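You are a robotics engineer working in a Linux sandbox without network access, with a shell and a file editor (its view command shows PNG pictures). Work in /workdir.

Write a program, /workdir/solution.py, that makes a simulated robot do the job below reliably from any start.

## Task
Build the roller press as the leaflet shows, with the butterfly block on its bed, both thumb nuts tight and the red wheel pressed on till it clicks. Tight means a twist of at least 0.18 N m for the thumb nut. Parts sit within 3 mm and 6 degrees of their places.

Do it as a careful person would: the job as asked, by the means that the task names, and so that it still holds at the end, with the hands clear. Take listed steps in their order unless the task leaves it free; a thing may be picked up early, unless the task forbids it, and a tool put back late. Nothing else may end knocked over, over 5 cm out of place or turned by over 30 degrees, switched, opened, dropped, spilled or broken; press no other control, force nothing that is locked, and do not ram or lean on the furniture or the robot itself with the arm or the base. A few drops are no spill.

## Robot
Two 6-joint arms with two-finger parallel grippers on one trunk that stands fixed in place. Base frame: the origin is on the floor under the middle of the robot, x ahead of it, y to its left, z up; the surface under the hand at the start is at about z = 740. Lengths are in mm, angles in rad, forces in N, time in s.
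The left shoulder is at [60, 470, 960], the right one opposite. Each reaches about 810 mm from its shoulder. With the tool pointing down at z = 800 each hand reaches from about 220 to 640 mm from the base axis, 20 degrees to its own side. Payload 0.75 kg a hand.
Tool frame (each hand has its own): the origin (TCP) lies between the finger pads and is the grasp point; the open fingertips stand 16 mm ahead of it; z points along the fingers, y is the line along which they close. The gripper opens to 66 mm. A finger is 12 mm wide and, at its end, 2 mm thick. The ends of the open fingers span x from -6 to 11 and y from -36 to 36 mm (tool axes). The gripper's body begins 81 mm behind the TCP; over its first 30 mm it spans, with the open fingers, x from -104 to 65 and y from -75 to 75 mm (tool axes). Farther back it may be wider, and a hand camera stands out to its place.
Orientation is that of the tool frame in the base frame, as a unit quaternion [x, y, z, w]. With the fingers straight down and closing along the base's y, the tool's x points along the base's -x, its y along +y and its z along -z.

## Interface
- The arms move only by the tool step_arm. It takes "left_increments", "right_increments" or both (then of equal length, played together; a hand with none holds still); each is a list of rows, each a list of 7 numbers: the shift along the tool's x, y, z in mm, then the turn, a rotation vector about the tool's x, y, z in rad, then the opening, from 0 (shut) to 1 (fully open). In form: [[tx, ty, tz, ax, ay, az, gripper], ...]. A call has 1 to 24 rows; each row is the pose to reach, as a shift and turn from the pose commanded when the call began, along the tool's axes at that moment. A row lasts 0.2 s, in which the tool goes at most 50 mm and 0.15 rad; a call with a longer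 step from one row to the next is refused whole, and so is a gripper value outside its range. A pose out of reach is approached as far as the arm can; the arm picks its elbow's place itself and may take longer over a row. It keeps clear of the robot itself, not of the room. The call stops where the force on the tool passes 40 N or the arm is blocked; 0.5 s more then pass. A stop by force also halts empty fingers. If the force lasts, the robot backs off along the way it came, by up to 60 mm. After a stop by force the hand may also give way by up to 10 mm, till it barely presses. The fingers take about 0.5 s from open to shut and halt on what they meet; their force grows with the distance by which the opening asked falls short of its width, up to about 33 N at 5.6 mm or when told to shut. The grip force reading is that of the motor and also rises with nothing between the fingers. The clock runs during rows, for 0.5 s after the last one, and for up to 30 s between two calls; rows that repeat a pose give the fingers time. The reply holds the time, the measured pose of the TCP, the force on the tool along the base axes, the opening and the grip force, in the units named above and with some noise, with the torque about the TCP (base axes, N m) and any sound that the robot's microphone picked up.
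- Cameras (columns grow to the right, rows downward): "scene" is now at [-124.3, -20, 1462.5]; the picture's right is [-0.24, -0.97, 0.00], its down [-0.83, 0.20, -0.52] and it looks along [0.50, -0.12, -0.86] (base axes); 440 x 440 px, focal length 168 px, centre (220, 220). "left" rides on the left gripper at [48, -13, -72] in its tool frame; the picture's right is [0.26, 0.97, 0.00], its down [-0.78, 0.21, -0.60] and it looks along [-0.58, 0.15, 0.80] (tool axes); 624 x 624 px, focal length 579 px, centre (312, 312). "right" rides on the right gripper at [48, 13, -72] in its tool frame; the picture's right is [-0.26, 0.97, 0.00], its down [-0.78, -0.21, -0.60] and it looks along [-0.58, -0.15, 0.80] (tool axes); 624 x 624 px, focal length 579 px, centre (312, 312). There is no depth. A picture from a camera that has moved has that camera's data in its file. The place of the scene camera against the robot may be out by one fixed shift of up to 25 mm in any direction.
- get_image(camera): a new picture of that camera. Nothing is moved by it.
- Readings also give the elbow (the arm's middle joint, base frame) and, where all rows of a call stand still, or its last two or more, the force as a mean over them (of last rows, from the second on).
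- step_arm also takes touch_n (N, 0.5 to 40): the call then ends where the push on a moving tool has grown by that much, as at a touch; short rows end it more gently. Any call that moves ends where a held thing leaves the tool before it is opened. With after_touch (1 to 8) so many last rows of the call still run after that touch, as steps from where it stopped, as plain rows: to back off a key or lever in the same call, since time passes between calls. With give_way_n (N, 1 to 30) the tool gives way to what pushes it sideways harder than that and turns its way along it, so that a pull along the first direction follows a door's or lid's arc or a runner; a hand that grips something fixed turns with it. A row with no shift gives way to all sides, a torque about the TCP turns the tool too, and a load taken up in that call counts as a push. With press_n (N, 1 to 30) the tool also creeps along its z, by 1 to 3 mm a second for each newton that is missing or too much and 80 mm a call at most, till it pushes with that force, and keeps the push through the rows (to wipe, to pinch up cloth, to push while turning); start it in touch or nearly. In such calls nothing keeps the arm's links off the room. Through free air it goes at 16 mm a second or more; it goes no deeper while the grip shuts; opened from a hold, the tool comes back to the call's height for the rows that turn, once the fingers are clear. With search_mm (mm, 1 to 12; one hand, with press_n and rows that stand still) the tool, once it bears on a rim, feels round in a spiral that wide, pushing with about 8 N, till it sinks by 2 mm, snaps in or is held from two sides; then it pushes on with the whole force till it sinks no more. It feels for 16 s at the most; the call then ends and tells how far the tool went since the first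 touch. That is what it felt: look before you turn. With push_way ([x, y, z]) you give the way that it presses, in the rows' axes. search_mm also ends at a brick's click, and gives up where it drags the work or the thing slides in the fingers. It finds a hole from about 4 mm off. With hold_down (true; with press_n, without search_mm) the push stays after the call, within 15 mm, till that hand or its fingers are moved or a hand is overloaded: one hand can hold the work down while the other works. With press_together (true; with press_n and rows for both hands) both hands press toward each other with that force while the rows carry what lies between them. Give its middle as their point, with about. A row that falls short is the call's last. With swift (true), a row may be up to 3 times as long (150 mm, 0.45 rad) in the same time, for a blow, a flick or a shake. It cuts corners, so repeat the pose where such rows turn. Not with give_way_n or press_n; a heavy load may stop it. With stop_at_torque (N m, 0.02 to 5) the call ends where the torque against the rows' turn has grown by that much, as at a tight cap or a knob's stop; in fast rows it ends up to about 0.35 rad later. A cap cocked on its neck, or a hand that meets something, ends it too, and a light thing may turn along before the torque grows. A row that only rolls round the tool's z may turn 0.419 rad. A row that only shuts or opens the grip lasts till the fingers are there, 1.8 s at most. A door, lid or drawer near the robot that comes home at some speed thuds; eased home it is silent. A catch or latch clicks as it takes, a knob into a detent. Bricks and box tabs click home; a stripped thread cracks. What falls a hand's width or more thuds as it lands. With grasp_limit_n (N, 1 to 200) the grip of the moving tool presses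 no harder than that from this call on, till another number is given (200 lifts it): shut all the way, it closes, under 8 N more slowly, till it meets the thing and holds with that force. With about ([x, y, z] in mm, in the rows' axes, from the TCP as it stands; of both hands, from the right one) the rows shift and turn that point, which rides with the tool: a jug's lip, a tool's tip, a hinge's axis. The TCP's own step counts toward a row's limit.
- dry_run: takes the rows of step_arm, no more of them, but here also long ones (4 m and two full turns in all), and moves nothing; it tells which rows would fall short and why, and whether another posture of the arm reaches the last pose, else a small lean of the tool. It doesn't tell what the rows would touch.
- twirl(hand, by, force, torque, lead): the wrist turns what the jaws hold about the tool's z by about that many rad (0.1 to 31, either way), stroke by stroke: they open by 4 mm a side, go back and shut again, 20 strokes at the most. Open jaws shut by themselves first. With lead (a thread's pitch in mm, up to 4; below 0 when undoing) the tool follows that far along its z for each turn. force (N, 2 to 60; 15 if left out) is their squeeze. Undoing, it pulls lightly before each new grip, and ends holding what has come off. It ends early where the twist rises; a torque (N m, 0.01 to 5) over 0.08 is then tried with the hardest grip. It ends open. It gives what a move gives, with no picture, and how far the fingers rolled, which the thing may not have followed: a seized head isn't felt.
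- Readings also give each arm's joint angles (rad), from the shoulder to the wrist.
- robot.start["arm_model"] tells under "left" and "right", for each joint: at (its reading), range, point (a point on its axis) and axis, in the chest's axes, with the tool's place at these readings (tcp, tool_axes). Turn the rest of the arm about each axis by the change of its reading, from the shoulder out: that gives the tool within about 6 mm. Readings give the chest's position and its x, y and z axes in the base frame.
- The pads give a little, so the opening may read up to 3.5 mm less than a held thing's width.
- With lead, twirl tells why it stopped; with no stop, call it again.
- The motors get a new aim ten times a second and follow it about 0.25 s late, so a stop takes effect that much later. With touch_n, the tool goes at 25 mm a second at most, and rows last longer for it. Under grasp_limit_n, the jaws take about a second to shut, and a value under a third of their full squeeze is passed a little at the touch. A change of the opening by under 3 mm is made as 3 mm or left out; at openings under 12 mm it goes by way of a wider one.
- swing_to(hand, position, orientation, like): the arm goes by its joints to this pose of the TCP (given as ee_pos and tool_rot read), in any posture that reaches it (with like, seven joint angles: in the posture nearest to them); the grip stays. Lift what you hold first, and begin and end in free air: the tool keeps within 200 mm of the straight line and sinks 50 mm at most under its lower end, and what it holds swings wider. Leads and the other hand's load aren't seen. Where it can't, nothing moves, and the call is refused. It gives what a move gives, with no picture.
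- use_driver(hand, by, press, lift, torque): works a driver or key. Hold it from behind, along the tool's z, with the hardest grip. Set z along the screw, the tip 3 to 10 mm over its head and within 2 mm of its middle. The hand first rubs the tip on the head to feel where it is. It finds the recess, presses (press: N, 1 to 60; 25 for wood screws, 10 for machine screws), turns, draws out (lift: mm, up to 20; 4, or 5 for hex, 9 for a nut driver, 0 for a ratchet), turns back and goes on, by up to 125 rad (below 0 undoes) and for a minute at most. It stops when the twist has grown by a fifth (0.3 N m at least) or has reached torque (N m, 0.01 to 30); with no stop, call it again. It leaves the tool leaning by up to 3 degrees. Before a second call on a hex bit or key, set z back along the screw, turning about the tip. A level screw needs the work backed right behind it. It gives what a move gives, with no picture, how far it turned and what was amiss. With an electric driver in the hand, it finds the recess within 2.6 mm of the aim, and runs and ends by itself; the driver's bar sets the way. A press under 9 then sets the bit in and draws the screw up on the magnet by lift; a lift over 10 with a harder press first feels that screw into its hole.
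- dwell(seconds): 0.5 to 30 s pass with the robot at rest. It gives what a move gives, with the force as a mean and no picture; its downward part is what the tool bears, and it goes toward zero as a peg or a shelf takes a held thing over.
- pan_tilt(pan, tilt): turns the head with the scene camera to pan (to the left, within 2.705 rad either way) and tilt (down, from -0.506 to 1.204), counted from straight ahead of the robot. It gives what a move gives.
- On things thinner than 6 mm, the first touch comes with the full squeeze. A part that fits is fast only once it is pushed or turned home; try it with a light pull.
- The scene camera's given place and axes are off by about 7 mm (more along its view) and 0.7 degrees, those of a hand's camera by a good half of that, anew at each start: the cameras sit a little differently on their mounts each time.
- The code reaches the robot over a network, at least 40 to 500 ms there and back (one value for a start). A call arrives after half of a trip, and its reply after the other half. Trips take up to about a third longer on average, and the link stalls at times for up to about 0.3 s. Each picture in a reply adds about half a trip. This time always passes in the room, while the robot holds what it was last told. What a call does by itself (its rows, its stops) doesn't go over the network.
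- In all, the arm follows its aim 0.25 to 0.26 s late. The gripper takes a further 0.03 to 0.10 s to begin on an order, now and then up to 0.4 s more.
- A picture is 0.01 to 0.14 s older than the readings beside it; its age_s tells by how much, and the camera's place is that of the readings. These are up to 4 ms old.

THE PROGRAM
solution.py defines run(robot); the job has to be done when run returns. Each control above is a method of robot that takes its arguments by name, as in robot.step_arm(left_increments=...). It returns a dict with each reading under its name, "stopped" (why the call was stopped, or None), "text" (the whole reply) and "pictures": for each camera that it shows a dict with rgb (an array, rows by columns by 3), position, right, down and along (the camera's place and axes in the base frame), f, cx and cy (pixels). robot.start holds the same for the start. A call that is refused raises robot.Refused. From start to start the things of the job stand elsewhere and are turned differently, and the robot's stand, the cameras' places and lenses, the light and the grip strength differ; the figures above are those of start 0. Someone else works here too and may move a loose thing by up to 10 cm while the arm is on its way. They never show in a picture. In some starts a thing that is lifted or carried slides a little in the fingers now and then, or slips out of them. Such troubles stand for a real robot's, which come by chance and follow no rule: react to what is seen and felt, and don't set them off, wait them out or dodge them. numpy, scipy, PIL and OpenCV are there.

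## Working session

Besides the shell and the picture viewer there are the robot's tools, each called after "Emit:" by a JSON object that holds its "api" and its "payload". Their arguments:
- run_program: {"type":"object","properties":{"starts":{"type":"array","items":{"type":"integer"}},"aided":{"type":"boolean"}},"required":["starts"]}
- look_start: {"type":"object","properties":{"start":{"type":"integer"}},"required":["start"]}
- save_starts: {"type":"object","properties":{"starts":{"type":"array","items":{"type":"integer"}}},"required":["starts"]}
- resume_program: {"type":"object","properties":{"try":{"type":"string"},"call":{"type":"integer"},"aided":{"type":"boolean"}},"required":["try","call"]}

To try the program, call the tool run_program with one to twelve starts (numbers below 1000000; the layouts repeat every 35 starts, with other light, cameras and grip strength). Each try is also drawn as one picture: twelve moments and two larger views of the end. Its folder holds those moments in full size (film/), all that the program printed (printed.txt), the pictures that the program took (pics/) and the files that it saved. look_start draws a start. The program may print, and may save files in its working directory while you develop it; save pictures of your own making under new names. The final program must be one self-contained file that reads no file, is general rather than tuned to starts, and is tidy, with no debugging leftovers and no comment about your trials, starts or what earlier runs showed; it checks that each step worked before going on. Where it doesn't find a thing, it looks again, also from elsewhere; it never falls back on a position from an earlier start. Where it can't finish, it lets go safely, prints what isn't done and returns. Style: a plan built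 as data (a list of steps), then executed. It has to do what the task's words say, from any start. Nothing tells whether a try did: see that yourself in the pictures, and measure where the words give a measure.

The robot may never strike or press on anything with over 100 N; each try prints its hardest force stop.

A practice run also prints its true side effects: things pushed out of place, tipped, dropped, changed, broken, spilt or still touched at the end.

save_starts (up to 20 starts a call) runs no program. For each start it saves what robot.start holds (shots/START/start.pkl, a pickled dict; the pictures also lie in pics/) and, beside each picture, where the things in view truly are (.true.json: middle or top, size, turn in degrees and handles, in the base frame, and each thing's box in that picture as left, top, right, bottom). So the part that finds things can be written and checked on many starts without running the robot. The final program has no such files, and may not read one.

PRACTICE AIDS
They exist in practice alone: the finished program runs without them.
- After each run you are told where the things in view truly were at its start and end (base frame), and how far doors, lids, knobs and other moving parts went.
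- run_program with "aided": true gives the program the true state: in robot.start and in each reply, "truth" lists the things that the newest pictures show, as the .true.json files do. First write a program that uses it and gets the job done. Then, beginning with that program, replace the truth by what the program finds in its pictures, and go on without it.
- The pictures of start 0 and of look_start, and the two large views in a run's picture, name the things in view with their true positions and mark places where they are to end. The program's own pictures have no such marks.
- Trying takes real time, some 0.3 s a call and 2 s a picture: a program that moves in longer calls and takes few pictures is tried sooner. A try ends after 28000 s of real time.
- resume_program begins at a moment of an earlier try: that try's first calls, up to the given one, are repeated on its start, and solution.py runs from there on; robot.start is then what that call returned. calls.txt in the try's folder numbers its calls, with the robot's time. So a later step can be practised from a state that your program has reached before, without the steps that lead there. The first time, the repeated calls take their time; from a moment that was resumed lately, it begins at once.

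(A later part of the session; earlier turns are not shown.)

```bash
cd /workdir/dev && cat reach.py layout.py
```

```text
from world import *

SLAB = Solid([box(-400, 1400, -1200, 1200, TABLE - 200, TABLE)], 2000)
SHELF = Solid([box(0, 500, 0, 600, -100, 310)], 25)
SWEEP = Solid([prism(circle(115, n=12), 2, -160, -75)], 25)
HAND_OUTLINE = np.insert(np.vstack([*finger_pieces(), *palm_pieces(-1, 1)]), 3, 1, axis=1)
BACK_OFF = 45.0
HOVER = 14.0
STROKE = 2.8


class Room:
    """A set of obstacles, and the tool poses among them that have led to trouble."""

    def __init__(self, obstacles, snags=()):
        self.snags = snags
        self.obstacles = [(solid, T, inv(T)) for solid, T in obstacles]
        self.backs = np.array([back for _, _, back in self.obstacles])
        self.low, self.high = np.array([(solid.low, solid.high) for solid, _ in obstacles]).transpose(1, 0, 2)

    def gap(self, movers, limit):
        """How near the movers come to an obstacle, or limit if that is less."""
        for solid, T in movers:
            middle = (self.backs @ T @ np.append(solid.middle, 1))[:, :3]
            apart = np.linalg.norm(middle - middle.clip(self.low, self.high), axis=1) - solid.radius
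            for k in np.flatnonzero(apart < limit):
                other, _, back = self.obstacles[k]
                M = back @ T
                limit = other.nearest(apply(M, solid.probes), limit)
                limit = solid.nearest(apply(inv(M), other.probes), limit)
                if limit <= 0:
                    return 0.0
        return limit


def obstacles(world, *but):
    """The table, the robot's own plate, the shelf to the left of the table, and the things."""
    furniture = [(SLAB, np.eye(4)), (ROBOT_PLATE, np.eye(4)), (SHELF, pose((*world.middle() + (35, 465), TABLE)))]
    return furniture + [(thing.shape, thing.pose()) for thing in world.real() if thing not in but]


def room_in(world, *but, also=()):
    return Room(obstacles(world, *but) + list(also), world.snags)


def strain(q):
    """How awkward postures are: stretched out, near a joint's end, or out of reach (inf)."""
    stretched = np.maximum(0.95 - q[..., 2], 0) / 0.25
    cramped = np.maximum(0.25 - np.minimum(q - LOWEST, HIGHEST - q), 0) / 0.12
    return np.where(q[..., 2] > 0.42, stretched ** 2 + (cramped ** 2).sum(-1), np.inf)


def off_robot(tools):
    """Whether a hand in these poses keeps off the robot's own plate."""
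    x, z = np.moveaxis(tools[..., [0, 2], :] @ HAND_OUTLINE.T, -2, 0)
    return ((x > ROBOT_PLATE.high[0]) | (z > ROBOT_PLATE.high[2])).all(-1)


class Grasp:
    """Where the tool is in a thing's frame while it holds it."""

    def __init__(self, T, width, cost=0.0):
        self.T, self.width, self.cost = T, width, cost


@functools.cache
def grasps(kind):
    """The grasps of a kind in which nothing but the pads touch it."""
    leans = range(-40, 41, 20) if kind is NUT else range(-140, 141, 10) if kind in (BEARING, PRESSER) else range(-70, 71, 10)
    itself, found = Room([(kind.shape, np.eye(4))]), []
    for (across, width, point, cost), flip, lean in itertools.product(kind.pinches, (0, 180), leans):
        dip = 5 * (abs(np.sin(np.radians(lean))) + np.cos(np.radians(lean)) - 1)
        R = rot("z", 90 * (1 - across) + flip) @ DOWN @ rot("y", lean)
        T = pose(np.add(point, (0, 0, dip)), R) @ inv(PAD)
        if all(itself.gap(hand_solids(T @ pose((0, 0, -back)), width + 6), 2) >= 2 for back in (0, 15, 30, 45)):
            found.append(Grasp(T, width, cost + (lean / 35) ** 2))
    return found


class Berth:
    """A place at which a thing is taken up or put down, with the ways in which a hand can do so.

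    The thing moves along way over the length of travel; the open hand moves along its fingers."""

    def __init__(self, kind, T, way, travel, room, spare, only=None):
        self.kind, self.T, self.room, self.spare, self.grasps = kind, T, room, spare, only or grasps(kind)
        self.way, self.travel = np.array(way, float), travel
        self.options = [(grasp, T @ twin @ grasp.T) for grasp in self.grasps for twin in kind.twins]
        self.index = np.repeat(np.arange(len(self.grasps)), len(kind.twins))
        self.tools = np.array([tool for _, tool in self.options])
        self.stations = np.stack([self.tools @ pose((0, 0, -BACK_OFF)), self.tools, shifted(self.tools, self.way * travel)], 1)
        self.crowding = np.where(self.tools[:, 2, 2] < -0.25, np.nan, np.inf)
        self.chosen, self.shunned = {}, np.zeros(len(self.options))
        for snag in room.snags:
            self.shunned += 3 * (np.linalg.norm((self.tools - snag)[:, :3] / (0.6, 0.6, 0.6, 40), axis=(1, 2)) < 1)

    def serving(self, only):
        """The same berth for these grasps."""
        return self if only is self.grasps else type(self)(self.kind, self.T, self.way, self.travel, self.room, self.spare, only)

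    def twin(self, k):
        return self.kind.twins[k % len(self.kind.twins)]

    def opening(self, k):
        return min(self.options[k][0].width + self.spare, OPEN)

    def tightness(self, k):
        """The cost of the hand's coming close to other things with option k."""
        if np.isnan(self.crowding[k]):
            grasp, tool = self.options[k]
            sweep = [(tool @ pose((0, 0, -back)), self.opening(k)) for back in np.linspace(0, BACK_OFF, 4)]
            sweep += [(shifted(tool, self.way * up), grasp.width) for up in np.arange(self.travel, 0, -15)]
            gap = 6.0
            for T, opening in sweep:
                gap = gap and self.room.gap(hand_solids(T, opening), gap)
            self.crowding[k] = ((6 - gap) / 3) ** 2 if gap > 0.9 else np.inf
        return self.crowding[k]

    def strains(self, arm, frames=np.eye(4), wanted=True):
        """The arm's strain for each option that is wanted, with the berth put into each of the frames."""
        live = np.flatnonzero((self.crowding != np.inf) & wanted)
        tools = frames[..., None, None, :, :] @ self.stations[live]
        q = arm.joints(tools, rough=True)
        costs = np.full(frames.shape[:-2] + (len(self.options),), np.inf)
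        steady = (abs(q - q[..., 1:2, :]).max((-1, -2)) < 1) & off_robot(tools[..., 1:, :, :]).all(-1)
        costs[..., live] = np.where(steady, self.effort(q, live) + self.shunned[live], np.inf)
        return costs

    def effort(self, q, live):
        return strain(q) @ (0.2, 0.4, 0.4)

    def best(self, arm):
        """For each grasp, the cheapest option and its cost."""
        if arm not in self.chosen:
            costs = self.strains(arm).reshape(-1, len(self.kind.twins))
            for g, row in enumerate(costs):
                least = np.inf
                for k in np.argsort(row):
                    row[k] = row[k] + self.tightness(g * len(row) + k) if row[k] < least - 0.3 else np.inf
                    least = min(least, row[k])
            self.chosen[arm] = np.arange(len(costs)) * costs.shape[1] + costs.argmin(1), costs.min(1)
        return self.chosen[arm]

    def costs_in(self, arms, frames, given):
        """The least cost in each of the frames, over the arms and over the grasps that have a cost given."""
        costs = []
        for arm, prior in zip(arms, given):
            prior = (prior + np.array([grasp.cost for grasp in self.grasps]))[self.index]
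            own = np.full(len(prior), np.inf)
            for k in np.argsort(prior):
                if prior[k] < own.min() + 4:
                    own[k] = prior[k] + self.tightness(k)
            costs.append((self.strains(arm, frames, own < own.min() + 4) + own).min(1))
        return np.min(costs, axis=0)

    def costs(self, arms):
        return [self.best(arm)[1] for arm in arms]


class Thread(Berth):
    """A nut's berth: the hand has to stand along the rod, best wound back for a long first stroke."""

    def effort(self, q, live):
        upright = self.tools[live, :3, 2] @ self.way < -0.975
        return np.where(upright, super().effort(q, live) + 0.5 * abs(q[..., 1, 5] + STROKE), np.inf)


class Shaft(Berth):
    """The wheel's berth: the hand has to lean away from the press, where the other hand will hold it."""

    def effort(self, q, live):
        lean = -self.tools[live, :3, 2] @ self.way
        return np.where(lean > 0.26, super().effort(q, live) + 7 * np.maximum(0.6 - lean, 0), np.inf)


class Anywhere(Berth):
    """Stands in for a berth that is yet to be chosen, and so counts as within easy reach."""

    def strains(self, arm):
        return np.where(self.crowding == np.inf, np.inf, 0)


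class Hold:
    """Stands in for the berth of a thing that is in a hand already: only the grasp that it is held by will do."""

    def __init__(self, thing):
        self.arm, self.grasps = thing.carrier, [Grasp(inv(thing.place.value), thing.carrier.width + 0.8)]

    def best(self, arm):
        return [0], np.array([0 if arm is self.arm else np.inf])

    def costs(self, arms):
        return [self.best(arm)[1] for arm in arms]


class Carry:
    """The easiest way for one of the arms to take a thing from one berth to another in one grip."""

    def __init__(self, thing, pick, place, arms):
        self.thing, self.pick, self.place = thing, pick, place.serving(pick.grasps)
        costs = np.add(pick.costs(arms), self.place.costs(arms)) + [grasp.cost for grasp in pick.grasps]
        a, g = np.unravel_index(costs.argmin(), costs.shape)
        self.cost, self.arm = costs[a, g], arms[a]
        self.taking, self.putting = pick.best(self.arm)[0][g], self.place.best(self.arm)[0][g]


def movers(arm, q, held):
    """The parts of an arm that may meet something, with what it holds."""
    solids = arm_solids(arm, q)[:4]
    return solids + [(thing.shape, solids[2][1] @ thing.place.value) for thing in held]


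def route(arm, goal, room, held, margin=18.0):
    """A clear way to the goal, as three paths of joint angles: up and out, across, and in. None if there is none."""

    @functools.cache
    def clear(a, b, need):
        count = int(abs(np.subtract(b, a)) @ (600, 600, 450, 200, 250, 120) / 25) + 2
        stations = np.random.default_rng(0).permutation(np.linspace(a, b, count))
        return all(room.gap(movers(arm, q, held), need) >= need for q in stations)

    def open_path(path, need):
        return all(clear(tuple(a), tuple(b), need) for a, b in zip(path, path[1:]))

    def ways_out(q):
        T, gap = arm.tool(q), room.gap(movers(arm, q, held), margin)
        home = unit((arm.shoulder - T)[:3, 3] * (1, 1, 0))
        leans = np.array([0 * home, 0.6 * home, 0.7 * unit(T[:3, 3] * (-1, -1, 0)), -T[:3, 2] / max(-T[2, 2], 0.5) * (1, 1, 0)])
        ways = [np.array([q])]
        for first in range(len(leans)):
            way = ways[0]
            for _ in range(6):
                higher = arm.joints(np.array([shifted(arm.tool(way[-1]), 30 * (lean + UP)) for lean in np.roll(leans, -first, 0)]))
                free = (up for up in higher if abs(up - way[-1]).max() < 0.5 and open_path([way[-1], up], 0.6 * gap - 0.5))
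                way = np.vstack([way, *itertools.islice(free, 1)])
                ways.append(way)
        return {way.round(3).tobytes(): way for way in ways}.values()

    legs = [(out, np.array([out[-1], *over, back[-1]]), back[::-1]) for out, back, over
            in itertools.product(ways_out(arm.q), ways_out(goal), ([], [parked(arm)]))]
    legs.sort(key=lambda paths: np.linalg.norm(np.diff(np.vstack(paths), axis=0)[:, :3], axis=1).sum())
    for need in (margin, margin / 2, margin / 4):
        for paths in legs:
            if all(clear(end, end, need) for end in map(tuple, paths[1])) and open_path(paths[1], need):
                return [path[1:] for path in paths]
    return None


def parked(arm):
    return arm.joints(pose((290, 0.9 * arm.shoulder[1, 3], 1020), DOWN))


def views(arm, focus, bearings, slopes, distances):
    """The joints and the camera poses at which an arm's camera looks at the focus."""
    ahead = np.degrees(np.arctan2(*(focus - arm.shoulder[:3, 3])[1::-1]))
    turns = Rotation.from_euler("ZY", [(ahead + b, s) for b in bearings for s in slopes], degrees=True).as_matrix()
    cameras = np.array([pose(focus - d * R[:, 0], R[:, [1, 2, 0]]) for R in turns for d in distances])
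    q = arm.joints(cameras @ inv(arm.lens.value))
    easy = strain(q) < 3
    return q[easy], cameras[easy]
from reach import *

LIFT = 22.0


def detour_cost(kind):
    """What it counts that a thing is put down on its way; big things find room less readily."""
    return 7 + kind.shape.radius / 7


def pick_berth(world, thing, *gone):
    if thing.carrier in world.arms:
        return Hold(thing)
    sunk = max(TABLE - apply(thing.pose(), thing.shape.corners)[:, 2].min(), 0)
    return Berth(thing.kind, shifted(thing.pose(), (0, 0, sunk)), UP, LIFT, room_in(world, thing, *gone), 10)


def berth_in_press(kind, T, way, travel, room):
    return {NUT: Thread, WHEEL: Shaft}.get(kind, Berth)(kind, T, way, travel, room, 7)


def place_berth(step, frame, room):
    way, short = frame[:3, :3] @ step.way, step.short + 1
    return berth_in_press(step.kind, shifted(frame @ step.place, way * short), way, step.travel + HOVER - short, room)


def site_costs(world, base, steps, pressing, sites):
    """How much trouble the arms would have with the steps to come, for each pose of the base. The pressing ones must be in reach."""
    built, gone, costs = [(BASE.shape, np.eye(4)), (SLAB, pose((0, 0, -base.pose()[2, 3])))], [base], 0
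    for step in steps:
        if step.thing is None:
            place = place_berth(step, np.eye(4), Room(built))
            loose = [thing for thing in world.of(step.kind) if thing.carrier is None and thing not in gone]
            things = sorted(loose, key=lambda thing: thing.middle()[0])[:1]
            detour = place.costs_in(world.arms, sites, (0, 0)) + detour_cost(step.kind)
            direct = [place.costs_in(world.arms, sites, pick_berth(world, thing, *gone).costs(world.arms)) for thing in things]
            costs += np.min([detour, *direct], axis=0, initial=90 if step in pressing else 35)
            gone += things
        built.append((step.kind.shape, step.place))
    return costs


def choose_site(world, base, steps, pressing, price):
    """The pose near the table's front edge at which the base is built on best; None if that saves less than a price."""
    here, (x, y) = base.pose(), world.middle()
    ys, yaws = np.arange(-45, 96, 10) + y, np.add.outer((90, 270), np.arange(-27, 28, 9)).ravel()
    sites = np.array([pose((x, b, here[2, 3]), rot("z", yaw)) for b in ys for yaw in yaws])
    sites[:, 0, 3] = [max(x + world.overhang(site) - 2, 305) for site in sites]
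    nudged = [shifted(here, (4, side, 0)) for side in (-5, 5)]
    costs, stay = np.split(site_costs(world, base, steps, pressing, np.vstack([sites, nudged])), [-2])
    costs = uniform_filter(costs.reshape(len(ys), 2, -1), (3, 1, 3), mode="nearest").ravel()
    costs += 8 * sites[:, 0, 0] ** 2 + np.degrees(np.arccos((sites[:, :3, 0] @ here[:3, 0]).clip(-1, 1))) / 25
    stay = stay.mean() + 100 * (world.overhang(here) > 10 or abs(here[0, 0]) > 0.55)
    others = [thing for thing in world.real() if thing is not base and thing.carrier is None]
    boards = Room([(thing.shape, thing.pose()) for thing in others])
    parts = Room([(thing.shape, thing.pose()) for thing in others if thing.kind is not BOARD])
    for k in np.argsort(costs)[:np.sum(costs + price < stay + 8 * here[0, 0] ** 2)]:
        if boards.gap([(BASE.shape, sites[k])], 8) >= 8 and parts.gap([(BASE.shape, sites[k])], 25) >= 25:
            return sites[k]
    return None


def free_spots(world, thing, T):
    """Frames between the arms, on the table or on a board, in which a thing of the pose T lies clear of the others."""
    edge, yaws = world.middle()[0] - 200, np.radians(range(0, 1 if thing.kind is NUT else 360, 20))
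    frames = np.vstack([hinge(2, yaws, (x, y, TABLE)) for x in np.arange(max(edge + 25, 240), 560, 20) for y in range(-260, 261, 20)])
    corners = apply(T, thing.shape.corners)[:, :2]
    sides = [np.linspace(low, high, int((high - low) / 20) + 2) for low, high in zip(corners.min(0), corners.max(0))]
    feet = np.array([(x, y, 0, 1) for x, y in itertools.product(*sides)]) @ frames.transpose(0, 2, 1)
    clear = (feet[..., 0] > edge + 3).all(1)
    others = [apply(other.pose(), other.shape.corners) for other in world.real() if other is not thing and other.kind is not BOARD]
    for corners in others + world.stands:
        outline = ConvexHull(corners[:, :2]).equations
        clear[clear] = (feet[clear][..., [0, 1, 3]] @ outline.T).max(2).min(1) > 18
    for board in world.of(BOARD):
        outside = (abs(feet @ inv(board.pose())[:2].T) - board.shape.high[:2]).max(2)
        clear &= (outside.max(1) < -5) | (outside.min(1) > 6)
        frames[outside.max(1) < 0, 2, 3] += board.shape.high[2]
    return frames[clear]


def resting(kind, lie, lift=0, sort=Berth):
    """The berth of a kind that lies in a given way on a bare top, or so many mm above it, with its middle over the origin."""
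    corners = kind.shape.corners @ lie.T
    T = pose(-(lie @ kind.shape.middle) * (1, 1, 0) - (0, 0, corners[:, 2].min() - lift), lie)
    return sort(kind, T, UP, LIFT, Room([(SLAB, pose((0, 0, -TABLE)))]), 10)


def relay(world, thing, pick, spot, *onward):
    """The cost of a detour by way of a spot on the table, from which the thing can go on to the berths given, and its first carry."""
    frames, room, best = free_spots(world, thing, spot.T), room_in(world, thing), (np.inf, None)
    if len(frames):
        costs = sum(spot.serving(berth.grasps).costs_in(world.arms, frames, berth.costs(world.arms)) for berth in (pick, *onward))
        for _ in range(12):
            k = costs.argmin()
            if costs[k] >= best[0] - 0.5:
                break
            real = Berth(thing.kind, frames[k] @ spot.T, UP, LIFT, room, 10)
            carries = [Carry(thing, pick, real, world.arms), *(Carry(thing, real, place, world.arms) for place in onward)]
            best = cheapest([best, (sum(carry.cost for carry in carries), carries[0])])
            costs += 3 * (np.linalg.norm(frames[:, :3, 3] - frames[k, :3, 3], axis=1) < 30)
    return best


def cheapest(choices):
    return min([(np.inf, None), *choices], key=lambda choice: choice[0])


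def next_carry(world, things, place):
    """The carry with which one of the things is best begun on its way to a place; None if there is none."""
    kind, direct = place.kind, [Carry(thing, pick_berth(world, thing), place, world.arms) for thing in things]
    best = cheapest((carry.cost, carry) for carry in direct)
    if best[0] > detour_cost(kind):
        cost, carry = cheapest(relay(world, carry.thing, carry.pick, resting(kind, UPRIGHT), place) for carry in direct)
        best = cheapest([best, (cost + detour_cost(kind) - 3, carry)])
    if best[1] is None:
        standing = resting(kind, UPRIGHT, sort=Anywhere)
        best = cheapest(relay(world, carry.thing, carry.pick, resting(kind, lie), standing) for carry in direct for lie in kind.lies)
    return best[1]


def lay_down(world, thing):
    """The carry that puts a held thing down somewhere, in any way; None if there is none."""
    carries = (cheapest(relay(world, thing, Hold(thing), resting(thing.kind, lie, lift)) for lie in thing.kind.lies)[1]
               for lift in (0, 5, 11))
    return next(filter(None, carries), None)
```

```bash
cd /workdir/dev && cat world.py
```

```text
from sight import *
from arm import *

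TABLE = 740.0
SHOVE = spread(6, 4)
ROBOT_PLATE = Solid([box(-400, 188, -900, 900, 600, 850)], 25)
FINGER = Solid(finger_pieces(), 2.5)
PALMS = {"left": Solid(palm_pieces(-1)), "right": Solid(palm_pieces(1)), "either": Solid(palm_pieces(-1, 1))}
FOREARM = Solid([prism(circle(38, n=8), 2, -20, 320)])
UPPER_ARM = Solid([np.vstack([box(-30, 30, -45, 45, 0, 10), box(-30, 90, -45, 45, 290, 335)])])


def hand_solids(tool, opening, name="either"):
    side = pose((0, opening / 2, 0))
    return [(FINGER, tool @ side), (FINGER, tool @ np.diag([1.0, -1, 1, 1]) @ side), (PALMS[name], tool)]


def arm_solids(arm, q=None):
    frames = arm.frames(arm.q if q is None else q)
    return hand_solids(frames[-1] @ arm.slack.value, arm.width, arm.name) + [(FOREARM, frames[2]), (UPPER_ARM, frames[1])]


def upright_cov(T, mm, degrees):
    """A doubt given along the room's axes, in the axes of the pose T."""
    A = adjoint(pose(R=T[:3, :3].T))
    return A @ np.diag(spread(mm, degrees) ** 2) @ A.T


def grip_cov(T, mm, degrees):
    """A doubt given about the fingers' pads, in the axes of a thing that has the pose T in the hand."""
    A = adjoint(inv(T) @ PAD)
    return A @ np.diag(spread(mm, degrees) ** 2) @ A.T


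class Thing:
    """A thing whose pose is known relative to what carries it: the table, a hand or the base."""

    def __init__(self, kind, belief, T, cov):
        self.kind, self.shape, self.belief = kind, kind.shape, belief
        self.carrier, self.place = None, belief.add(T, cov)
        self.credit, self.way_out, self.give = 0.0, np.array(UP), SHOVE
        self.width = self.opening = OPEN

    def pose(self):
        return self.place.value if self.carrier is None else self.carrier.pose() @ self.place.value

    def middle(self):
        return apply(self.pose(), self.shape.middle)

    def doubt(self):
        J = np.zeros((6, len(self.belief.cov))) if self.carrier is None else self.carrier.doubt()
        J[:, self.place.at] += adjoint(self.pose())
        return J

    def relative(self, frame):
        """How this thing moves against another thing or a hand with each unknown, in its own axes."""
        return adjoint(inv(self.pose())) @ (self.doubt() - (0 if frame is None else frame.doubt()))

    def hand_to(self, carrier):
        T = self.pose()
        self.belief.rebase(self.place, self.relative(carrier))
        self.carrier, self.give = carrier, SHOVE
        self.place.value = T if carrier is None else inv(carrier.pose()) @ T

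    def turn(self, twin):
        """Counts the thing as turned in a way that leaves it looking the same."""
        J = np.zeros((6, len(self.belief.cov)))
        J[:, self.place.at] = adjoint(inv(twin))
        self.belief.rebase(self.place, J)
        self.place.value = self.place.value @ twin

    def unsettle(self, mm, degrees):
        self.belief.loosen(self.place, upright_cov(self.pose(), mm, degrees))

    def slide(self, mm, degrees):
        """Adds doubt as to how a thing sits between the fingers."""
        self.belief.loosen(self.place, grip_cov(self.place.value, (mm, 0.4, mm), (0.6, degrees, 0.6)))

    def pin(self, frame, local, sigma):
        """Takes in that the thing has this pose in the frame, give or take sigma along its own axes."""
        error = untwist(inv(self.pose()) @ (local if frame is None else frame.pose() @ local))
        self.belief.impose(self.relative(frame), error, sigma)

    def lay_flat(self):
        T = self.pose()
        level = pose((*T[:2, 3], TABLE + 2 * (self.kind is BASE)), rot("z", yaw_of(T)))
        self.pin(None, level, spread((1e3, 1e3, 0.3), (0.05, 0.05, 1e3)))


class World:
    """The things on the table, as the pictures show them."""

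    def __init__(self, belief, arms):
        self.belief, self.arms, self.things = belief, arms, []
        self.missed, self.stands, self.snags = {}, [], []

    def of(self, kind):
        """The things of a kind, the best attested first."""
        return sorted((thing for thing in self.things if thing.kind is kind), key=lambda thing: -thing.credit)[:kind.count]

    def real(self):
        return [thing for thing in self.things if thing in self.of(thing.kind)]

    def picture(self, data, eye):
        back = inv(eye.camera())
        covers = [(ROBOT_PLATE, back, 0)]
        for arm in self.arms:
            J = adjoint(inv(arm.tool())) @ (arm.doubt() - eye.camera_doubt(eye.q))
            unsure = min(np.sqrt(np.trace((J @ self.belief.cov @ J.T)[:3, :3])), 10)
            covers += [(solid, back @ T, 0.5 + unsure) for solid, T in arm_solids(arm)[:2 if arm is eye else 5]]
        return Picture(data, eye, covers)

    def blockers(self, picture, but=None):
        back = inv(picture.pose())
        others = [thing for thing in self.real() if thing is not but and thing.kind is not BOARD and thing.credit > 0.3]
        return picture.covers + [(thing.shape, back @ thing.pose(), 0.15) for thing in others]

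    def sight_doubt(self, picture, thing):
        J = adjoint(inv(thing.pose())) @ (thing.doubt() - picture.eye.camera_doubt(picture.q))
        return J, J @ self.belief.cov @ J.T

    def fit(self, picture, thing, more=0):
        cov = self.sight_doubt(picture, thing)[1] + 3 * self.floor(picture, thing) + more
        known = thing.carrier is not None or thing.credit > 1
        return picture.fit(thing.shape, inv(picture.pose()) @ thing.pose(), cov, self.blockers(picture, thing), known=known)

    def learn(self, picture, thing, fit):
        J = self.sight_doubt(picture, thing)[0]
        trusted = thing.kind is BASE or thing.credit > 0.55 and not thing.kind.fixed
        self.belief.measure(J, fit.pull, fit.information, self.floor(picture, thing), None if trusted else thing.place)

    def floor(self, picture, thing):
        """How finely a pose can be told from a picture at best."""
        ray = apply(inv(thing.pose()), picture.pose()[:3, 3]) - thing.shape.middle
        mm = 0.25 * np.linalg.norm(ray) / picture.f + 2 * thing.kind.fixed
        cov = np.diag(spread(mm, 0.05 + 30 * mm / thing.shape.radius) ** 2)
        cov[:3, :3] += np.outer(ray, ray) * max(0.15 / thing.shape.radius, 0.005 * (thing.kind is not BASE)) ** 2
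        A = adjoint(pose(thing.shape.middle))
        return A @ cov @ A.T

    def match(self, picture, thing):
        """Fits a thing to a picture, also where it has shifted, and learns from the fit if it is a good one."""
        fit = self.fit(picture, thing)
        if fit and fit.share > (0.12 if thing.shape.radius > 70 else 0.3) and (fit.quality < 0.65 or fit.surprise > 25):
            if thing.carrier is picture.eye:
                fit = self.fit_slid(picture, thing, fit) or fit
            elif thing.carrier not in self.arms:
                fit = self.fit_shoved(picture, thing, fit) or fit
        if fit and thing.kind is BASE and thing.credit > 1 and fit.share > 0.25 and fit.edges < 0.3:
            fit = self.retrieve(picture, thing) or fit
        if fit and fit.good:
            self.learn(picture, thing, fit)
        return fit

    def fit_shoved(self, picture, thing, fit):
        """A clearly better fit, if there is one, of a thing that may have been shoved a little."""
        wide = self.fit(picture, thing, np.diag(thing.give ** 2))
        if wide is None or wide.verdict < max(fit.verdict + 0.12, 0.15):
            return None
        self.belief.loosen(thing.place, thing.give)
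        return wide

    def retrieve(self, picture, base):
        """A good fit, if there is one, of the base round about where it was, after it has been pushed far."""
        C, before, doubt = picture.pose(), base.pose(), ((9, 9, 0), (0, 0, 6))
        ray, near = apply(inv(C) @ before, BASE.patch), (0, -22, 22)
        guesses = [before @ pose((x, y, 0), rot("z", 0.6 * a)) for x, y, a in itertools.product(near, repeat=3)]
        finds = [C @ fit.T for fit in contenders(picture, BASE, [ray / ray[2]], picture.covers)]
        guesses += [pose((*T[:2, 3], before[2, 3]), rot("z", yaw_of(T))) for T in finds if T[:3, 0] @ before[:3, 0] > 0]

        def trial(T):
            base.place.value = T
            fit = self.fit(picture, base, upright_cov(T, *doubt))
            return fit.edges if fit and fit.good and fit.share > 0.15 else 0

        if trial(max(guesses, key=trial)) < 0.5:
            base.place.value = before
            return None
        base.unsettle(*doubt)
        return self.fit(picture, base)

    def fit_slid(self, picture, thing, fit):
        """A clearly better fit, if there is one, of a thing that may have swung or slid between the fingers."""
        tool, hold, blockers = thing.carrier.tool(), thing.place.value, self.blockers(picture, thing)
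        hand, cov = inv(picture.pose()) @ tool, self.sight_doubt(picture, thing)[1] + self.floor(picture, thing)
        guesses = [shifted(hold, -by * tool[2, :3] * (1, 0, 1)) for by in (0, 5, 10, 15)]
        guesses += [PAD @ pose(R=rot("y", angle)) @ inv(PAD) @ hold for angle in (-40, -25, -12, 12, 25, 40)]
        fits = [picture.fit(thing.shape, hand @ T, cov + grip_cov(T, (3, 0.5, 3), (0.5, 5, 0.5)), blockers, known=True) for T in guesses]
        best = max(filter(None, fits), key=lambda fit: fit.quality * min(fit.share, 0.5), default=None)
        if best is None or best.quality < max(0.48, fit.verdict + 0.6):
            return None
        change = untwist(inv(hand @ PAD) @ best.T @ inv(hold) @ PAD) * (1, 0, 1, 0, 1, 0)
        thing.place.value = PAD @ twist(change) @ inv(PAD) @ hold
        thing.slide(2, 3)
        return self.fit(picture, thing)

    def match_fingers(self, picture):
        """Learns from the hand's own fingertips how its camera sits. False if they are not made out."""
        arm, floor = picture.eye, np.diag(spread(0.15, 0.2) ** 2)
        tips = Shape(mirrored([finger_pieces()[0] + (0, arm.width / 2, 0)], 1), ["black"], step=1)
        J = adjoint(inv(arm.tool())) @ (arm.doubt() - arm.camera_doubt(arm.q))
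        cov, T = J @ self.belief.cov @ J.T + floor, inv(arm.lens.value)
        fits = [picture.fit(tips, T, cov, [], shifted(T, by)) for by in [(0, 0, 0), *4 * np.eye(3), *-4 * np.eye(3)]]
        fit = max(filter(None, fits), key=lambda fit: fit.edges, default=None)
        if fit is None or fit.edges < 0.6:
            return False
        self.belief.measure(J, fit.pull, fit.information, floor)
        return True

    def examine(self, picture, thing):
        """Fits a loose thing, and tries whether it lies in another way than was thought."""
        fit = self.match(picture, thing)
        doubtful = fit and fit.share > 0.6 and fit.quality < (0.7 if thing.kind.rocks else 0.4)
        if doubtful and thing.credit <= 1 and not thing.kind.fixed:
            fit = self.challenge(picture, thing, fit)
        if fit and fit.good and thing.kind is WHEEL:
            self.find_hole(picture, thing)
        return fit

    def find_hole(self, picture, wheel):
        """Tells the wheel's two faces apart: the middle of the one with the hole stands out against the rest of it."""
        T, rings = inv(picture.pose()) @ wheel.pose(), np.vstack([circle(radius, n=16) for radius in (1.7, 3.4, 8, 11)])
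        facing, plane = unit(inv(T)[:3, 3])[0], np.insert(rings, 2, 1, axis=1)
        points = apply(T, flat(rings, 0, 9 * np.sign(facing)))
        if abs(facing) > 0.15 and picture.shows(points, self.blockers(picture, wheel)).all():
            x, y = picture.pixels(points).round().astype(int).T
            tones = picture.tones[y, x]
            inner, outer = np.linalg.norm((tones - plane @ np.linalg.pinv(plane[32:]) @ tones[32:]).reshape(2, -1), axis=1)
            if outer < 45 and (inner > 3 * outer) == (facing > 0):
                wheel.turn(pose(R=rot("z", 180)))

    def review(self, picture):
        """Checks the loose things against a picture and forgets those that have gone."""
        for thing in sorted(self.things, key=lambda thing: -thing.credit * thing.shape.radius):
            if thing.carrier is None:
                fit = self.examine(picture, thing)
                if fit and fit.share > 0.35 and thing.credit <= 1:
                    thing.credit = min(thing.credit + fit.share * fit.verdict, 1)
                if thing.credit < 0:
                    self.forget(thing)
                elif any(other.credit >= thing.credit for other in self.rivals(thing.kind, thing.pose()) if other is not thing):
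                    self.things.remove(thing)

    def rivals(self, kind, T):
        return [thing for thing in self.things if thing.kind.fixed == kind.fixed and clash(thing, kind, T)]

    def forget(self, thing):
        self.things.remove(thing)
        self.missed[thing.kind] = np.append(thing.middle()[:2], TABLE)

    def middle(self):
        """The middle of the work area, between the two boards."""
        marks = [board.middle()[:2] - (0, np.copysign(280, board.middle()[1])) for board in self.of(BOARD)]
        marks = marks or [base.middle()[:2] for base in self.of(BASE)] or [self.arms[0].shoulder[:2, 3] * (1, 0) + (400, 0)]
        return np.mean(marks, axis=0)

    def overhang(self, T):
        """How far the base, in this pose, sticks out over the table's front edge."""
        return self.middle()[0] - 200 - apply(T, BASE.shape.corners)[:, 0].min()

    def on_table(self, point):
        behind = [apply(inv(leaflet.pose()), point) for leaflet in self.of(LEAFLET)]
        return 200 < point[0] < 950 and abs(point[1]) < 750 and not any(x > -10 and abs(y) < 220 for x, y, _ in behind)

    def search(self, picture, kind, tries=8):
        """Looks all over a picture for things of a kind that are not known yet."""
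        C, blockers = picture.pose(), self.blockers(picture)

        def wanted(ray):
            point = meets(C, ray, kind.height)
            return self.on_table(point) and picture.shows(apply(inv(C), [point]), [(solid, T, 2) for solid, T, _ in blockers])[0]

        reach = np.linalg.norm(meets(C, np.array([0, 0, 1]), kind.height) - C[:3, 3])
        rays = itertools.islice(picture.blobs(kind.paint, kind.girth * picture.f / reach, wanted), tries)
        for fit in contenders(picture, kind, rays, blockers):
            if fit.share > 0.45 and fit.quality > 0.5 and self.on_table(apply(C @ fit.T, kind.shape.middle)):
                self.adopt(picture, kind, fit)

    def challenge(self, picture, thing, fit):
        """Tries whether a loose thing lies in quite another way than was thought; gives the better fit."""
        ray = apply(inv(picture.pose()) @ thing.pose(), thing.kind.patch)
        for rival in contenders(picture, thing.kind, [ray / ray[2]], self.blockers(picture, thing))[:1]:
            unlike = min(shape_gap(thing.shape, rival.T @ twin, fit.T) for twin in thing.kind.twins) > 0.22
            if unlike and rival.quality > max(fit.quality + 0.05, 0.5):
                self.settle(picture, thing, rival)
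                return rival
        return fit

    def settle(self, picture, thing, fit):
        """Forgets where a thing was, and takes it to rest on the table as the fit has it."""
        T = picture.pose() @ fit.T
        rest = shifted(T, (0, 0, TABLE + thing.kind.rise(T) - apply(T, thing.shape.middle)[2]))
        thing.carrier, thing.place.value = None, rest
        self.belief.loosen(thing.place, upright_cov(T, (60, 60, 5), 20), keep=0)
        fit.pull = fit.information @ untwist(inv(rest) @ T)
        thing.credit = 0.0
        self.learn(picture, thing, fit)
        thing.credit = fit.share * fit.verdict
        if thing.kind is BOARD:
            thing.lay_flat()

    def adopt(self, picture, kind, fit):
        """Takes a find for a thing, unless a better one fills that space."""
        T, credit = picture.pose() @ fit.T, fit.share * fit.verdict
        rivals = self.rivals(kind, T)
        if any(thing.credit >= credit for thing in rivals):
            return
        thing = Thing(kind, self.belief, T, np.zeros(6))
        self.settle(picture, thing, fit)
        self.things = [other for other in self.things if other not in rivals] + [thing]
        if kind is WHEEL:
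            self.find_hole(picture, thing)


def meets(camera, ray, height):
    """Where a camera's ray comes down to a height over the table."""
    way = camera[:3, :3] @ ray
    return camera[:3, 3] + way * (TABLE + height - camera[2, 3]) / min(way[2], -0.05)


def contenders(picture, kind, rays, blockers):
    """The fits of a kind that rests on the table near these rays, the best first."""
    C, shape, guesses, fits = picture.pose(), kind.shape, [], []
    for ray in rays:
        patches = [apply(T, kind.patch) for T in kind.stances]
        poses = inv(C) @ [shifted(T, meets(C, ray, patch[2]) - patch) for T, patch in zip(kind.stances, patches)]
        guesses += picture.scan(shape, poses, [1 if T[2, 2] > 0.8 else 0.85 for T in kind.stances])
    guesses = [T for score, T in sorted(guesses, key=lambda guess: -guess[0])[:4 + 3 * kind.count] if score > 0.12]
    guesses += [T @ pose(R=rot("z", 180)) for T in guesses[:2] if not (kind.same_turned or kind.fixed or kind is NUT)]
    for T in guesses:
        middle = apply(T, shape.middle)
        T = shifted(C @ T, meets(C, middle, kind.rise(C @ T)) - apply(C, middle))
        cov = upright_cov(T, 4 + shape.radius / 25, (8, 8, 8) if kind.rocks else (2.5, 2.5, 6))
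        fits.append(picture.fit(shape, inv(C) @ T, cov, blockers))
    return sorted(filter(None, fits), key=lambda fit: -fit.share * fit.verdict)


def clash(thing, kind, T):
    """Whether a thing of this kind at T would stand in much the same place as the thing."""
    A = inv(thing.pose()) @ T
    if kind.fixed:
        return kind is thing.kind and np.linalg.norm(A[:2, 3]) < 260
    inside = [(a.distance(apply(M, b.spots)) < 2).mean() for a, b, M in ((thing.shape, kind.shape, A), (kind.shape, thing.shape, inv(A)))]
    return max(inside) > 0.25
```

```bash
cd /workdir/dev && cat parts.py; cat x_spy.py x_try.py
```

```text
from shape import *
from belief import *

UP = (0, 0, 1)
UPRIGHT = np.eye(3)
RODS = ((68, 16), (-68, -16))


def flat(outline, axis, at):
    return np.insert(np.array(outline, float), axis, at, axis=1)


def base_shape():
    outline = rounded(85, 70, 8)
    end = prism(np.vstack([outline[outline[:, 0] > 0], [(54.5, 70), (54.5, -70)]]), 2, 0, 20)
    plate = (mirrored([end] + mirrored([box(20.5, 54.5, 28.5, 70, 0, 20)], 1), 0)
             + mirrored([box(-20.5, 20.5, 56.5, 70, 0, 20), box(-20.5, 20.5, 28.5, 43.5, 0, 20)], 1)
             + [box(-39.5, 39.5, -28.5, 28.5, 0, 20), box(-54.5, 54.5, -70, 70, 0, 8)])
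    rods = [np.vstack([prism(circle(4, x, y, 16), 2, 20, 125), flat(circle(3, x, y, 16), 2, 128)]) for x, y in RODS]
    label = flat([(-76, -62.7), (-32, -62.7), (-32, -46.3), (-76, -46.3)], 2, 20)
    return Shape(plate + rods, ["green"] * len(plate) + [""], [(label, UP, "warm")], step=3)


def cheek_shape():
    prong = prism([(8.1, 26), (28, 26), (28, 100), (10.1, 100), (8.1, 98)], 0, -7, 7)
    return Shape(mirrored([prong], 1) + [box(-7, 7, -28, 28, 0, 26)], ["green"])


def rest_shape():
    head = prism([(-20, 33), (20, 33), (34, 48), (34, 55), (-34, 55), (-34, 48)], 1, -6, 6)
    ear = prism([(29, 55), (34, 55), (34, 61), (30.6, 61), (29, 59.4)], 1, -6, 6)
    return Shape([box(-20, 20, -6, 6, 0, 33), head] + mirrored([ear], 0), ["white"])


def slider_shape(height, paint, notch_below):
    """A bearing or a pressure block: a notched body between two flanges."""
    (y0, z0), (y1, z1), y2 = (2.1, height - 10.6), (4.6, height - 7), 6.4
    halves = ([(0, 0), (7.7, 0), (7.7, z0), (0, z0)], [(y0, z0), (7.7, z0), (7.7, z1), (y1, z1)],
              [(y1, z1), (7.7, z1), (7.7, height), (y2, height)])
    pieces = [prism(half, 0, -10.5, 10.5) for half in halves] + mirrored([box(7.8, 10.5, 7.7, 13, 0, height)], 0)
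    pieces = [piece * (1, 1, -1) + (0, 0, height) if notch_below else piece for piece in mirrored(pieces, 1)]
    return Shape(pieces, [paint], step=1.5)


def roller_shape(reach, paint):
    return Shape([prism(circle(15, n=32), 0, -33.2, 33.2), prism(circle(4, n=16), 0, -59.7, reach)], [paint, "steel"], spin=0)


def bed_shape():
    frame = [box(-26, 26, -79.4, -75.4, 8.2, 12), box(-26, 26, -37.4, -33.4, 8.2, 12)] + mirrored([box(22, 26, -75.4, -37.4, 8.2, 12)], 0)
    return Shape([box(-28, 28, -85, 85, 0, 8.2)] + frame, ["dark"], step=2.5)


def block_shape():
    wing = np.array([(1.6, 8.3), (5, 11.4), (10, 13.7), (14, 13.9), (16.5, 12.7), (17.8, 10.6), (16.9, 6.2), (13.3, 1.9),
                     (8.3, -1.1), (11.6, -6.8), (12, -9.6), (10.7, -11.7), (7.6, -12.2), (4, -10.4), (2, -8.6)])
    butterfly = flat(np.vstack([wing, wing[::-1] * (-1, 1)]), 2, 13.5)
    return Shape([box(-20.8, 20.8, -17.8, 17.8, 0, 11.6)], ["warm"], [(butterfly, UP, "teal")])


def bridge_shape():
    holes = [(flat(circle(4.7, x, y, 12), 2, 10), UP, "") for x, y in RODS]
    return Shape([prism(rounded(82, 25, 6), 2, 0, 10)], ["green"], holes, step=2.5)


def nut_shape():
    rings = ((12.25, 0), (12.85, 1.4), (12.85, 12.5), (12.45, 13.9), (11.55, 15))
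    return Shape([np.vstack([flat(circle(radius), 2, z) for radius, z in rings])], ["gold"], step=1.5, spin=2)


def wheel_shape():
    disc = np.vstack([prism(circle(radius, n=32), 0, -x, x) for radius, x in ((24.6, 7), (24.3, 8.2), (23.6, 9))])
    return Shape([disc], ["red"], [(flat(circle(4.4, n=12), 0, -9), (-1, 0, 0), "")], spin=0)


def finger_pieces():
    """One finger; y counts from half the opening."""
    tip = flat([(-0.7, 0), (9.2, 0), (9.2, 2), (-0.7, 2)], 2, 15.1)
    waist = flat([(-17, 4.4), (18, 4.4), (18, 21.5), (-17, 21.5)], 2, -29)
    return [np.vstack([tip, waist]), np.vstack([waist, box(-29, 31, 6.5, 29, -62, -52)]), box(-21, 21, 8, 30, -81, -62)]


def palm_pieces(*sides):
    housing = prism([(-28, -152), (-28, -125), (-62, -122), (-95, -101), (-115, -122), (-75, -155)], 1, -23, 23)
    return [box(-24, 26, -75, 75, -107, -81), box(-28, 24, -20, 20, -200, -107), housing,
            *(box(26, 68, 0, 28 * side, -95, -66) for side in sides)]


class Kind:
    """A sort of thing: its shape, the patch of paint it is spotted by, how it may lie and be pinched."""

    def __init__(self, name, count, shape, patch, pinches=(), lies=(UPRIGHT,), same_turned=True, rocks=False, askew=180):
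        self.name, self.count, self.shape, self.pinches, self.lies, self.rocks = name, count, shape, pinches, lies, rocks
        self.paint, self.girth, self.patch = patch[0], patch[1], np.array(patch[2:] or shape.middle, float)
        self.same_turned, self.fixed = same_turned, askew < 180
        self.twins = [pose(R=rot("z", yaw)) for yaw in (0, 180)[:1 + same_turned]]
        if shape.spin is not None:
            self.twins = [twin @ pose(R=rot("xyz"[shape.spin], a)) for twin in self.twins for a in range(0, 360, 15)]
        tilts = [rot("zxz", (-a, 20, a)) for a in range(0, 360, 60) if rocks]
        turns = [rot("z", yaw) @ lie for lie in [*lies, *tilts] for yaw in range(-askew, askew + 1, 10)]
        turns = {self.looks(R): R for R in turns}.values()
        self.stances = [pose((0, 0, self.rise(pose(R=R)) - (R @ shape.middle)[2]), R) for R in turns]
        self.height = apply(self.stances[0], self.patch)[2]

    def looks(self, R):
        """A key that is the same for turns that cannot be told apart."""
        axes = slice(None) if self.shape.spin is None else self.shape.spin
        return min(tuple((R @ twin[:3, :3])[:, axes].round(1).flat) for twin in self.twins)

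    def rise(self, T):
        """About how high the middle stands over the table, turned as in T."""
        return 4 - ((self.shape.corners - self.shape.middle) @ T[2, :3]).min()


def pinches(across, width, *points, cost=0.0):
    """Ways to pinch across an axis, with the fingers' ends 5 mm beyond each point."""
    return [(across, width, point, cost) for point in points]


def slider_pinches(height, other):
    return (pinches(0, 21, (0, 0, height)) + pinches(0, 21, (0, 5, height), (0, 0, other), cost=0.7)
            + pinches(1, 26, (9, 0, 14), cost=2))


ON_SIDES = (UPRIGHT, rot("y", 90), rot("x", 90), rot("x", 180))
BOARD = Kind("board", 2, Shape([box(-150, 150, -125, 125, 0, 6)], ["grey"], step=5), ("grey", 130), askew=20)
LEAFLET = Kind("leaflet", 1, Shape([prism([(0, 0), (1, 0), (126, 269), (125, 269)], 1, -210, 210)], ["paper"], step=8),
               ("paper", 170), same_turned=False, askew=30)
BASE = Kind("base", 1, base_shape(), ("green", 80, 0, 0, 20), pinches(1, 13.5, (0, 63.2, 15.5), (0, -63.2, 15.5)),
            same_turned=False)
CHEEK = Kind("cheek", 2, cheek_shape(), ("green", 35), pinches(1, 56, (0, 0, 84)) + pinches(0, 14, (0, 18, 84), cost=1.5),
             (UPRIGHT, rot("y", 90)))
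BEARING = Kind("bearing", 2, slider_shape(20, "gold", False), ("gold", 16),
               slider_pinches(8, 14), ON_SIDES, rocks=True)
DRIVE = Kind("drive roller", 1, roller_shape(96, "steel"), ("steel", 25, 0, 0, 0), pinches(1, 30, (2, 0, -3)),
             same_turned=False)
REST = Kind("bed rest", 2, rest_shape(), ("white", 30), pinches(1, 12, (0, 0, 47)) + pinches(1, 12, (24, 0, 50), cost=0.7)
            + pinches(0, 40, (0, 4, 11), cost=3), (UPRIGHT, rot("x", 90)))
BED = Kind("bed", 1, bed_shape(), ("dark", 45), pinches(0, 56, (0, 0, 6.5)) + pinches(0, 56, (0, -35, 6.5), (0, 35, 6.5), cost=0.5)
           + pinches(0, 56, (0, -67, 6.5), (0, 70, 6.5), cost=3) + pinches(0, 56, (0, 0, 9), (0, -35, 9), cost=4), same_turned=False, rocks=True)
BLOCK = Kind("butterfly block", 1, block_shape(), ("teal", 14, 0, 0, 13), pinches(0, 42, (0, 0, 11)) + pinches(1, 36, (0, 0, 11)),
             same_turned=False, rocks=True)
ROLLER = Kind("top roller", 1, roller_shape(59.7, "blue"), ("blue", 25), pinches(1, 30, (0, 0, -3)))
PRESSER = Kind("pressure block", 2, slider_shape(26, "black", True), ("black", 17),
               slider_pinches(20, 14), ON_SIDES, rocks=True)
BRIDGE = Kind("bridge", 1, bridge_shape(), ("green", 45), pinches(1, 50, (0, 0, 7)) + pinches(1, 50, (25, 0, 7), cost=1))
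NUT = Kind("thumb nut", 2, nut_shape(), ("gold", 13), pinches(1, 25, (0, 0, 9.5)) + pinches(1, 25, (0, 0, 12), cost=1.5), same_turned=False, rocks=True)
WHEEL = Kind("wheel", 1, wheel_shape(), ("red", 24), pinches(1, 49, (0, 0, -3)), (UPRIGHT, rot("y", 90), rot("y", -90)),
             same_turned=False)
PARTS = (BASE, WHEEL, ROLLER, BLOCK, BRIDGE, CHEEK, NUT, BEARING, BED, REST, DRIVE, PRESSER)


class Step:
    """A step of the leaflet: a part, its place on the base, and how it gets there.

    The part comes in against the direction way, guided by the part of the earlier step host (else by the base)
    over the last travel mm. It has found the guide once it is in by bite mm, is lined up anew where the guide
    narrows, ledge mm before its place, and is let go short mm before it. In its place it has some play, in mm
    along the base's axes and in degrees. It bears on the parts of the earlier steps under, which are seen to again after it."""

    def __init__(self, kind, at, travel, host=None, short=0.0, ledge=0.0, way=UP, bite=2.2, play=((0.5, 0.5, 0.3), 1),
                 ending="seat", under=()):
        self.kind, self.place, self.travel, self.short, self.way = kind, pose(at), travel, short, np.array(way, float)
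        self.host, self.bite, self.ledge, self.play, self.ending, self.under = host, bite, ledge, spread(*play), ending, under
        self.thing, self.unfastened = None, ending != "seat"
        self.seen = self.misses = self.visits = 0


def leaflet_steps():
    cheeks = [Step(CHEEK, (x, 0, 8), 12) for x in (47, -47)]
    drive = Step(DRIVE, (0, 0, 48), 64, ledge=21, play=((3, 0.4, 0.4), 0.3))
    bed = Step(BED, (0, 0, 63), 6, play=((0.8, 9, 0.3), 1))
    top = Step(ROLLER, (0, 0, 86), 26, play=((3, 0.4, 0.4), 0.3), under=[bed])
    return [
        *cheeks,
        *(Step(BEARING, (x, 0, 34), 74, cheek) for x, cheek in zip((47, -47), cheeks)),
        drive,
        *(Step(REST, (0, y, 8), 12) for y in (50, -50)),
        bed,
        Step(BLOCK, (0, -56.4, 71), 4, bed, bite=1.5, under=[bed]),
        top,
        *(Step(PRESSER, (x, 0, 80), 28, cheek, short=9, under=[top]) for x, cheek in zip((47, -47), cheeks)),
        Step(BRIDGE, (0, 0, 108), 20.5),
        *(Step(NUT, (*rod, 118), 10, bite=1.2, ending="screw") for rod in RODS),
        Step(WHEEL, (93, 0, 48), 15, drive, way=(1, 0, 0), bite=9, ending="press_on", under=[bed]),
    ]
def f1(v): return ' '.join(f'{x:.1f}' for x in np.ravel(v))
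def cur():
    return getattr(JOB, 'step', None)
def rel(t):
    st = cur()
    if st is not None and st.thing is t and np.linalg.norm((JOB.target(st) - t.pose())[:3, 3]) < 110: return 'off ' + f1(six(inv(JOB.target(st)) @ t.pose()))
    return f1(six(t.pose()))
def _watch(self, eye, *things):
    picture = self.look(eye); fits = []
    for t in things:
        fits.append(self.world.match(picture, t))
    overlay(self.world, picture, f'o{SPY.n:04d}', list(things))
    say('  see', eye.name[0], ' | '.join(f'{t.kind.name[:5]} ' + (f'e{f.edges*100:.0f} p{f.paint*100:.0f} s{f.share*100:.0f} u{f.surprise:.0f}' if f else 'none') for t, f in zip(things, fits)), rel(things[-1]))
    if SPY.truth:
        with open('truth.txt', 'a') as f: print(SPY.n, [(t['name'], t['centre'], t.get('yaw'), t.get('tilt')) for t in SPY.truth], file=f)
    return fits
Hands.watch = _watch
spy_on(World, 'review', after=lambda w, r, p: overlay(w, p, f'o{SPY.n:04d}'))
def _exam(w, f, p, t):
    if sys._getframe(2).f_code.co_name != 'review':
        overlay(w, p, f'o{SPY.n:04d}', [t]); say('  exam', t.kind.name, f'e{f.edges*100:.0f} p{f.paint*100:.0f} s{f.share*100:.0f} u{f.surprise:.0f}' if f else 'none', rel(t))
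spy_on(World, 'examine', after=_exam)
spy_on(World, 'forget', before=lambda w, t: say('FORGET', t.kind.name, f1(t.middle())))
spy_on(World, 'fit_slid', after=lambda w, r, p, t, f: r and say('  SLID', f'{f.quality:.2f}->{r.quality:.2f}'))
spy_on(World, 'fit_shoved', after=lambda w, r, p, t, f: r and t.credit > 1 and say('  SHOVED', t.kind.name, f'{f.quality:.2f}->{r.quality:.2f}'))
def state(a): return f'{[rel(t) for t in JOB.held(a)]} F {f1(a.force)} w {a.width}'
spy_on(Hands, 'release', before=lambda s, a, *r: say('release', state(a)))
spy_on(Body, 'advance', after=lambda b, r, a, p, t, *x, **k: say('   adv', state(a) if JOB.held(a) else f1(t - apply(a.tool(), p))))
spy_on(Job, 'site_base', after=lambda s, r, p: (say('SITED', f1(six(s.base.pose()))), checkpoint('sited')))
spy_on(Job, 'drag_base', before=lambda s, T: say('DRAG', f1(six(s.base.pose())), 'to', f1(six(T))))
spy_on(Scout, 'survey', after=lambda s, r: say('SURVEY', [(k.name, len(s.loose(k, .4))) for k in (*PARTS, BOARD) if len(s.loose(k, .4)) != k.count]))
def _sent(b, r, aims, **k):
    with open('motors.txt', 'a') as f:
        for a in aims: print(SPY.n, int(a.name == 'left'), *a.q, *a.aim, *a.way, *b.reply[a.name + '_ft_force'], *b.reply[a.name + '_torque'], a.width, file=f)
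spy_on(Body, 'send', after=_sent)
def _trouble(self, *a): say('TROUBLE', *a); Exception.__init__(self, *a)
Trouble.__init__ = _trouble
START = int((re.findall(r'start(\d+)', os.getcwd()) or [0])[-1])

def lean(T): return round(np.degrees(np.arccos(-T[2, 2])))
spy_on(Hands, 'clasp', before=lambda s, a, t, b, k: say('take', a.name, t.kind.name, 'lean', lean(b.tools[k]), 'w', b.options[k][0].width, f1(six(t.pose()))), after=lambda s, r, a, t, b, k: say('  took', a.width, f1(six(inv(a.tool()) @ t.pose() @ r))))
spy_on(Job, 'bring', after=lambda s, r, st, out, *a, **k: say(f'   bring {out}', state(st.thing.carrier)))
spy_on(Job, 'attend', after=lambda s, r, st, out, *x: say('  attend eyes', len(s.eyes), 'q', f1(st.thing.carrier.q)))
spy_on(Job, 'enter', after=lambda s, r, st, a: say('  ENTERED' if r else '  not in', st.kind.name, f1(a)))
spy_on(World, 'retrieve', after=lambda w, r, p, b: say('RETRIEVE', r and round(r.edges, 2), f1(six(b.pose()))))
def tool_off(a): return f1(six(inv(JOB.target(cur())) @ a.tool() @ PAD))
spy_on(Body, 'orbit', after=lambda b, r, a, x, p, w: say(f'    roll {x:.2f} q {a.q[5]:.3f} tw {a.twist:.3f} w {a.width} F', f1(a.force), '|', tool_off(a)))
spy_on(Job, 'wind_on', after=lambda s, r, st, a, n: say(f'  stroke {np.mean(r[-2:]):.3f} of {n:.3f}'))
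def _strive(b, r, aims):
    if len(aims) > 1 and cur() is not None and cur().kind is WHEEL: say('   push', *[f'{a.name[0]} F {f1(a.force @ JOB.base.pose()[:3, :3])} at {tool_off(a)} w {a.width}' for a in aims])
spy_on(Body, 'strive', after=_strive)
def _fit(s, st): s.step = st; say('STEP', s.steps.index(st), st.kind.name)
spy_on(Job, 'fit', before=_fit, after=lambda s, r, st: (say('DONE', st.kind.name, rel(st.thing)), checkpoint(st.kind.name)))
spy_on(Job, 'behold', after=lambda s, r, st: say('BEHOLD', r, len(s.eyes), round(st.seen, 2)))
for name in ('screw', 'press_on'): spy_on(Job, name, before=lambda s, st: checkpoint('before ' + st.ending))
START = int((re.findall(r'start(\d+)', os.getcwd()) or [0])[-1])
LIMIT = 3200
def run(robot):
    S = begin(robot, Job)
    plan = plan_for(S)
    try:
        S.at = getattr(S, 'at', -1) + 0
        for S.at in range(max(S.at, 0), len(plan)):
            if SPY.clock > LIMIT or not S.persist(*plan[S.at][1:], tries=5): say('GIVE UP'); break
        else: S.at += 1
        S.persist(S.stand_clear, tries=2)
    except Exception: say(traceback.format_exc()); print(traceback.format_exc()[-300:])
    print('left:', len(plan) - S.at, plan[S.at][0] if S.at < len(plan) else '')
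```

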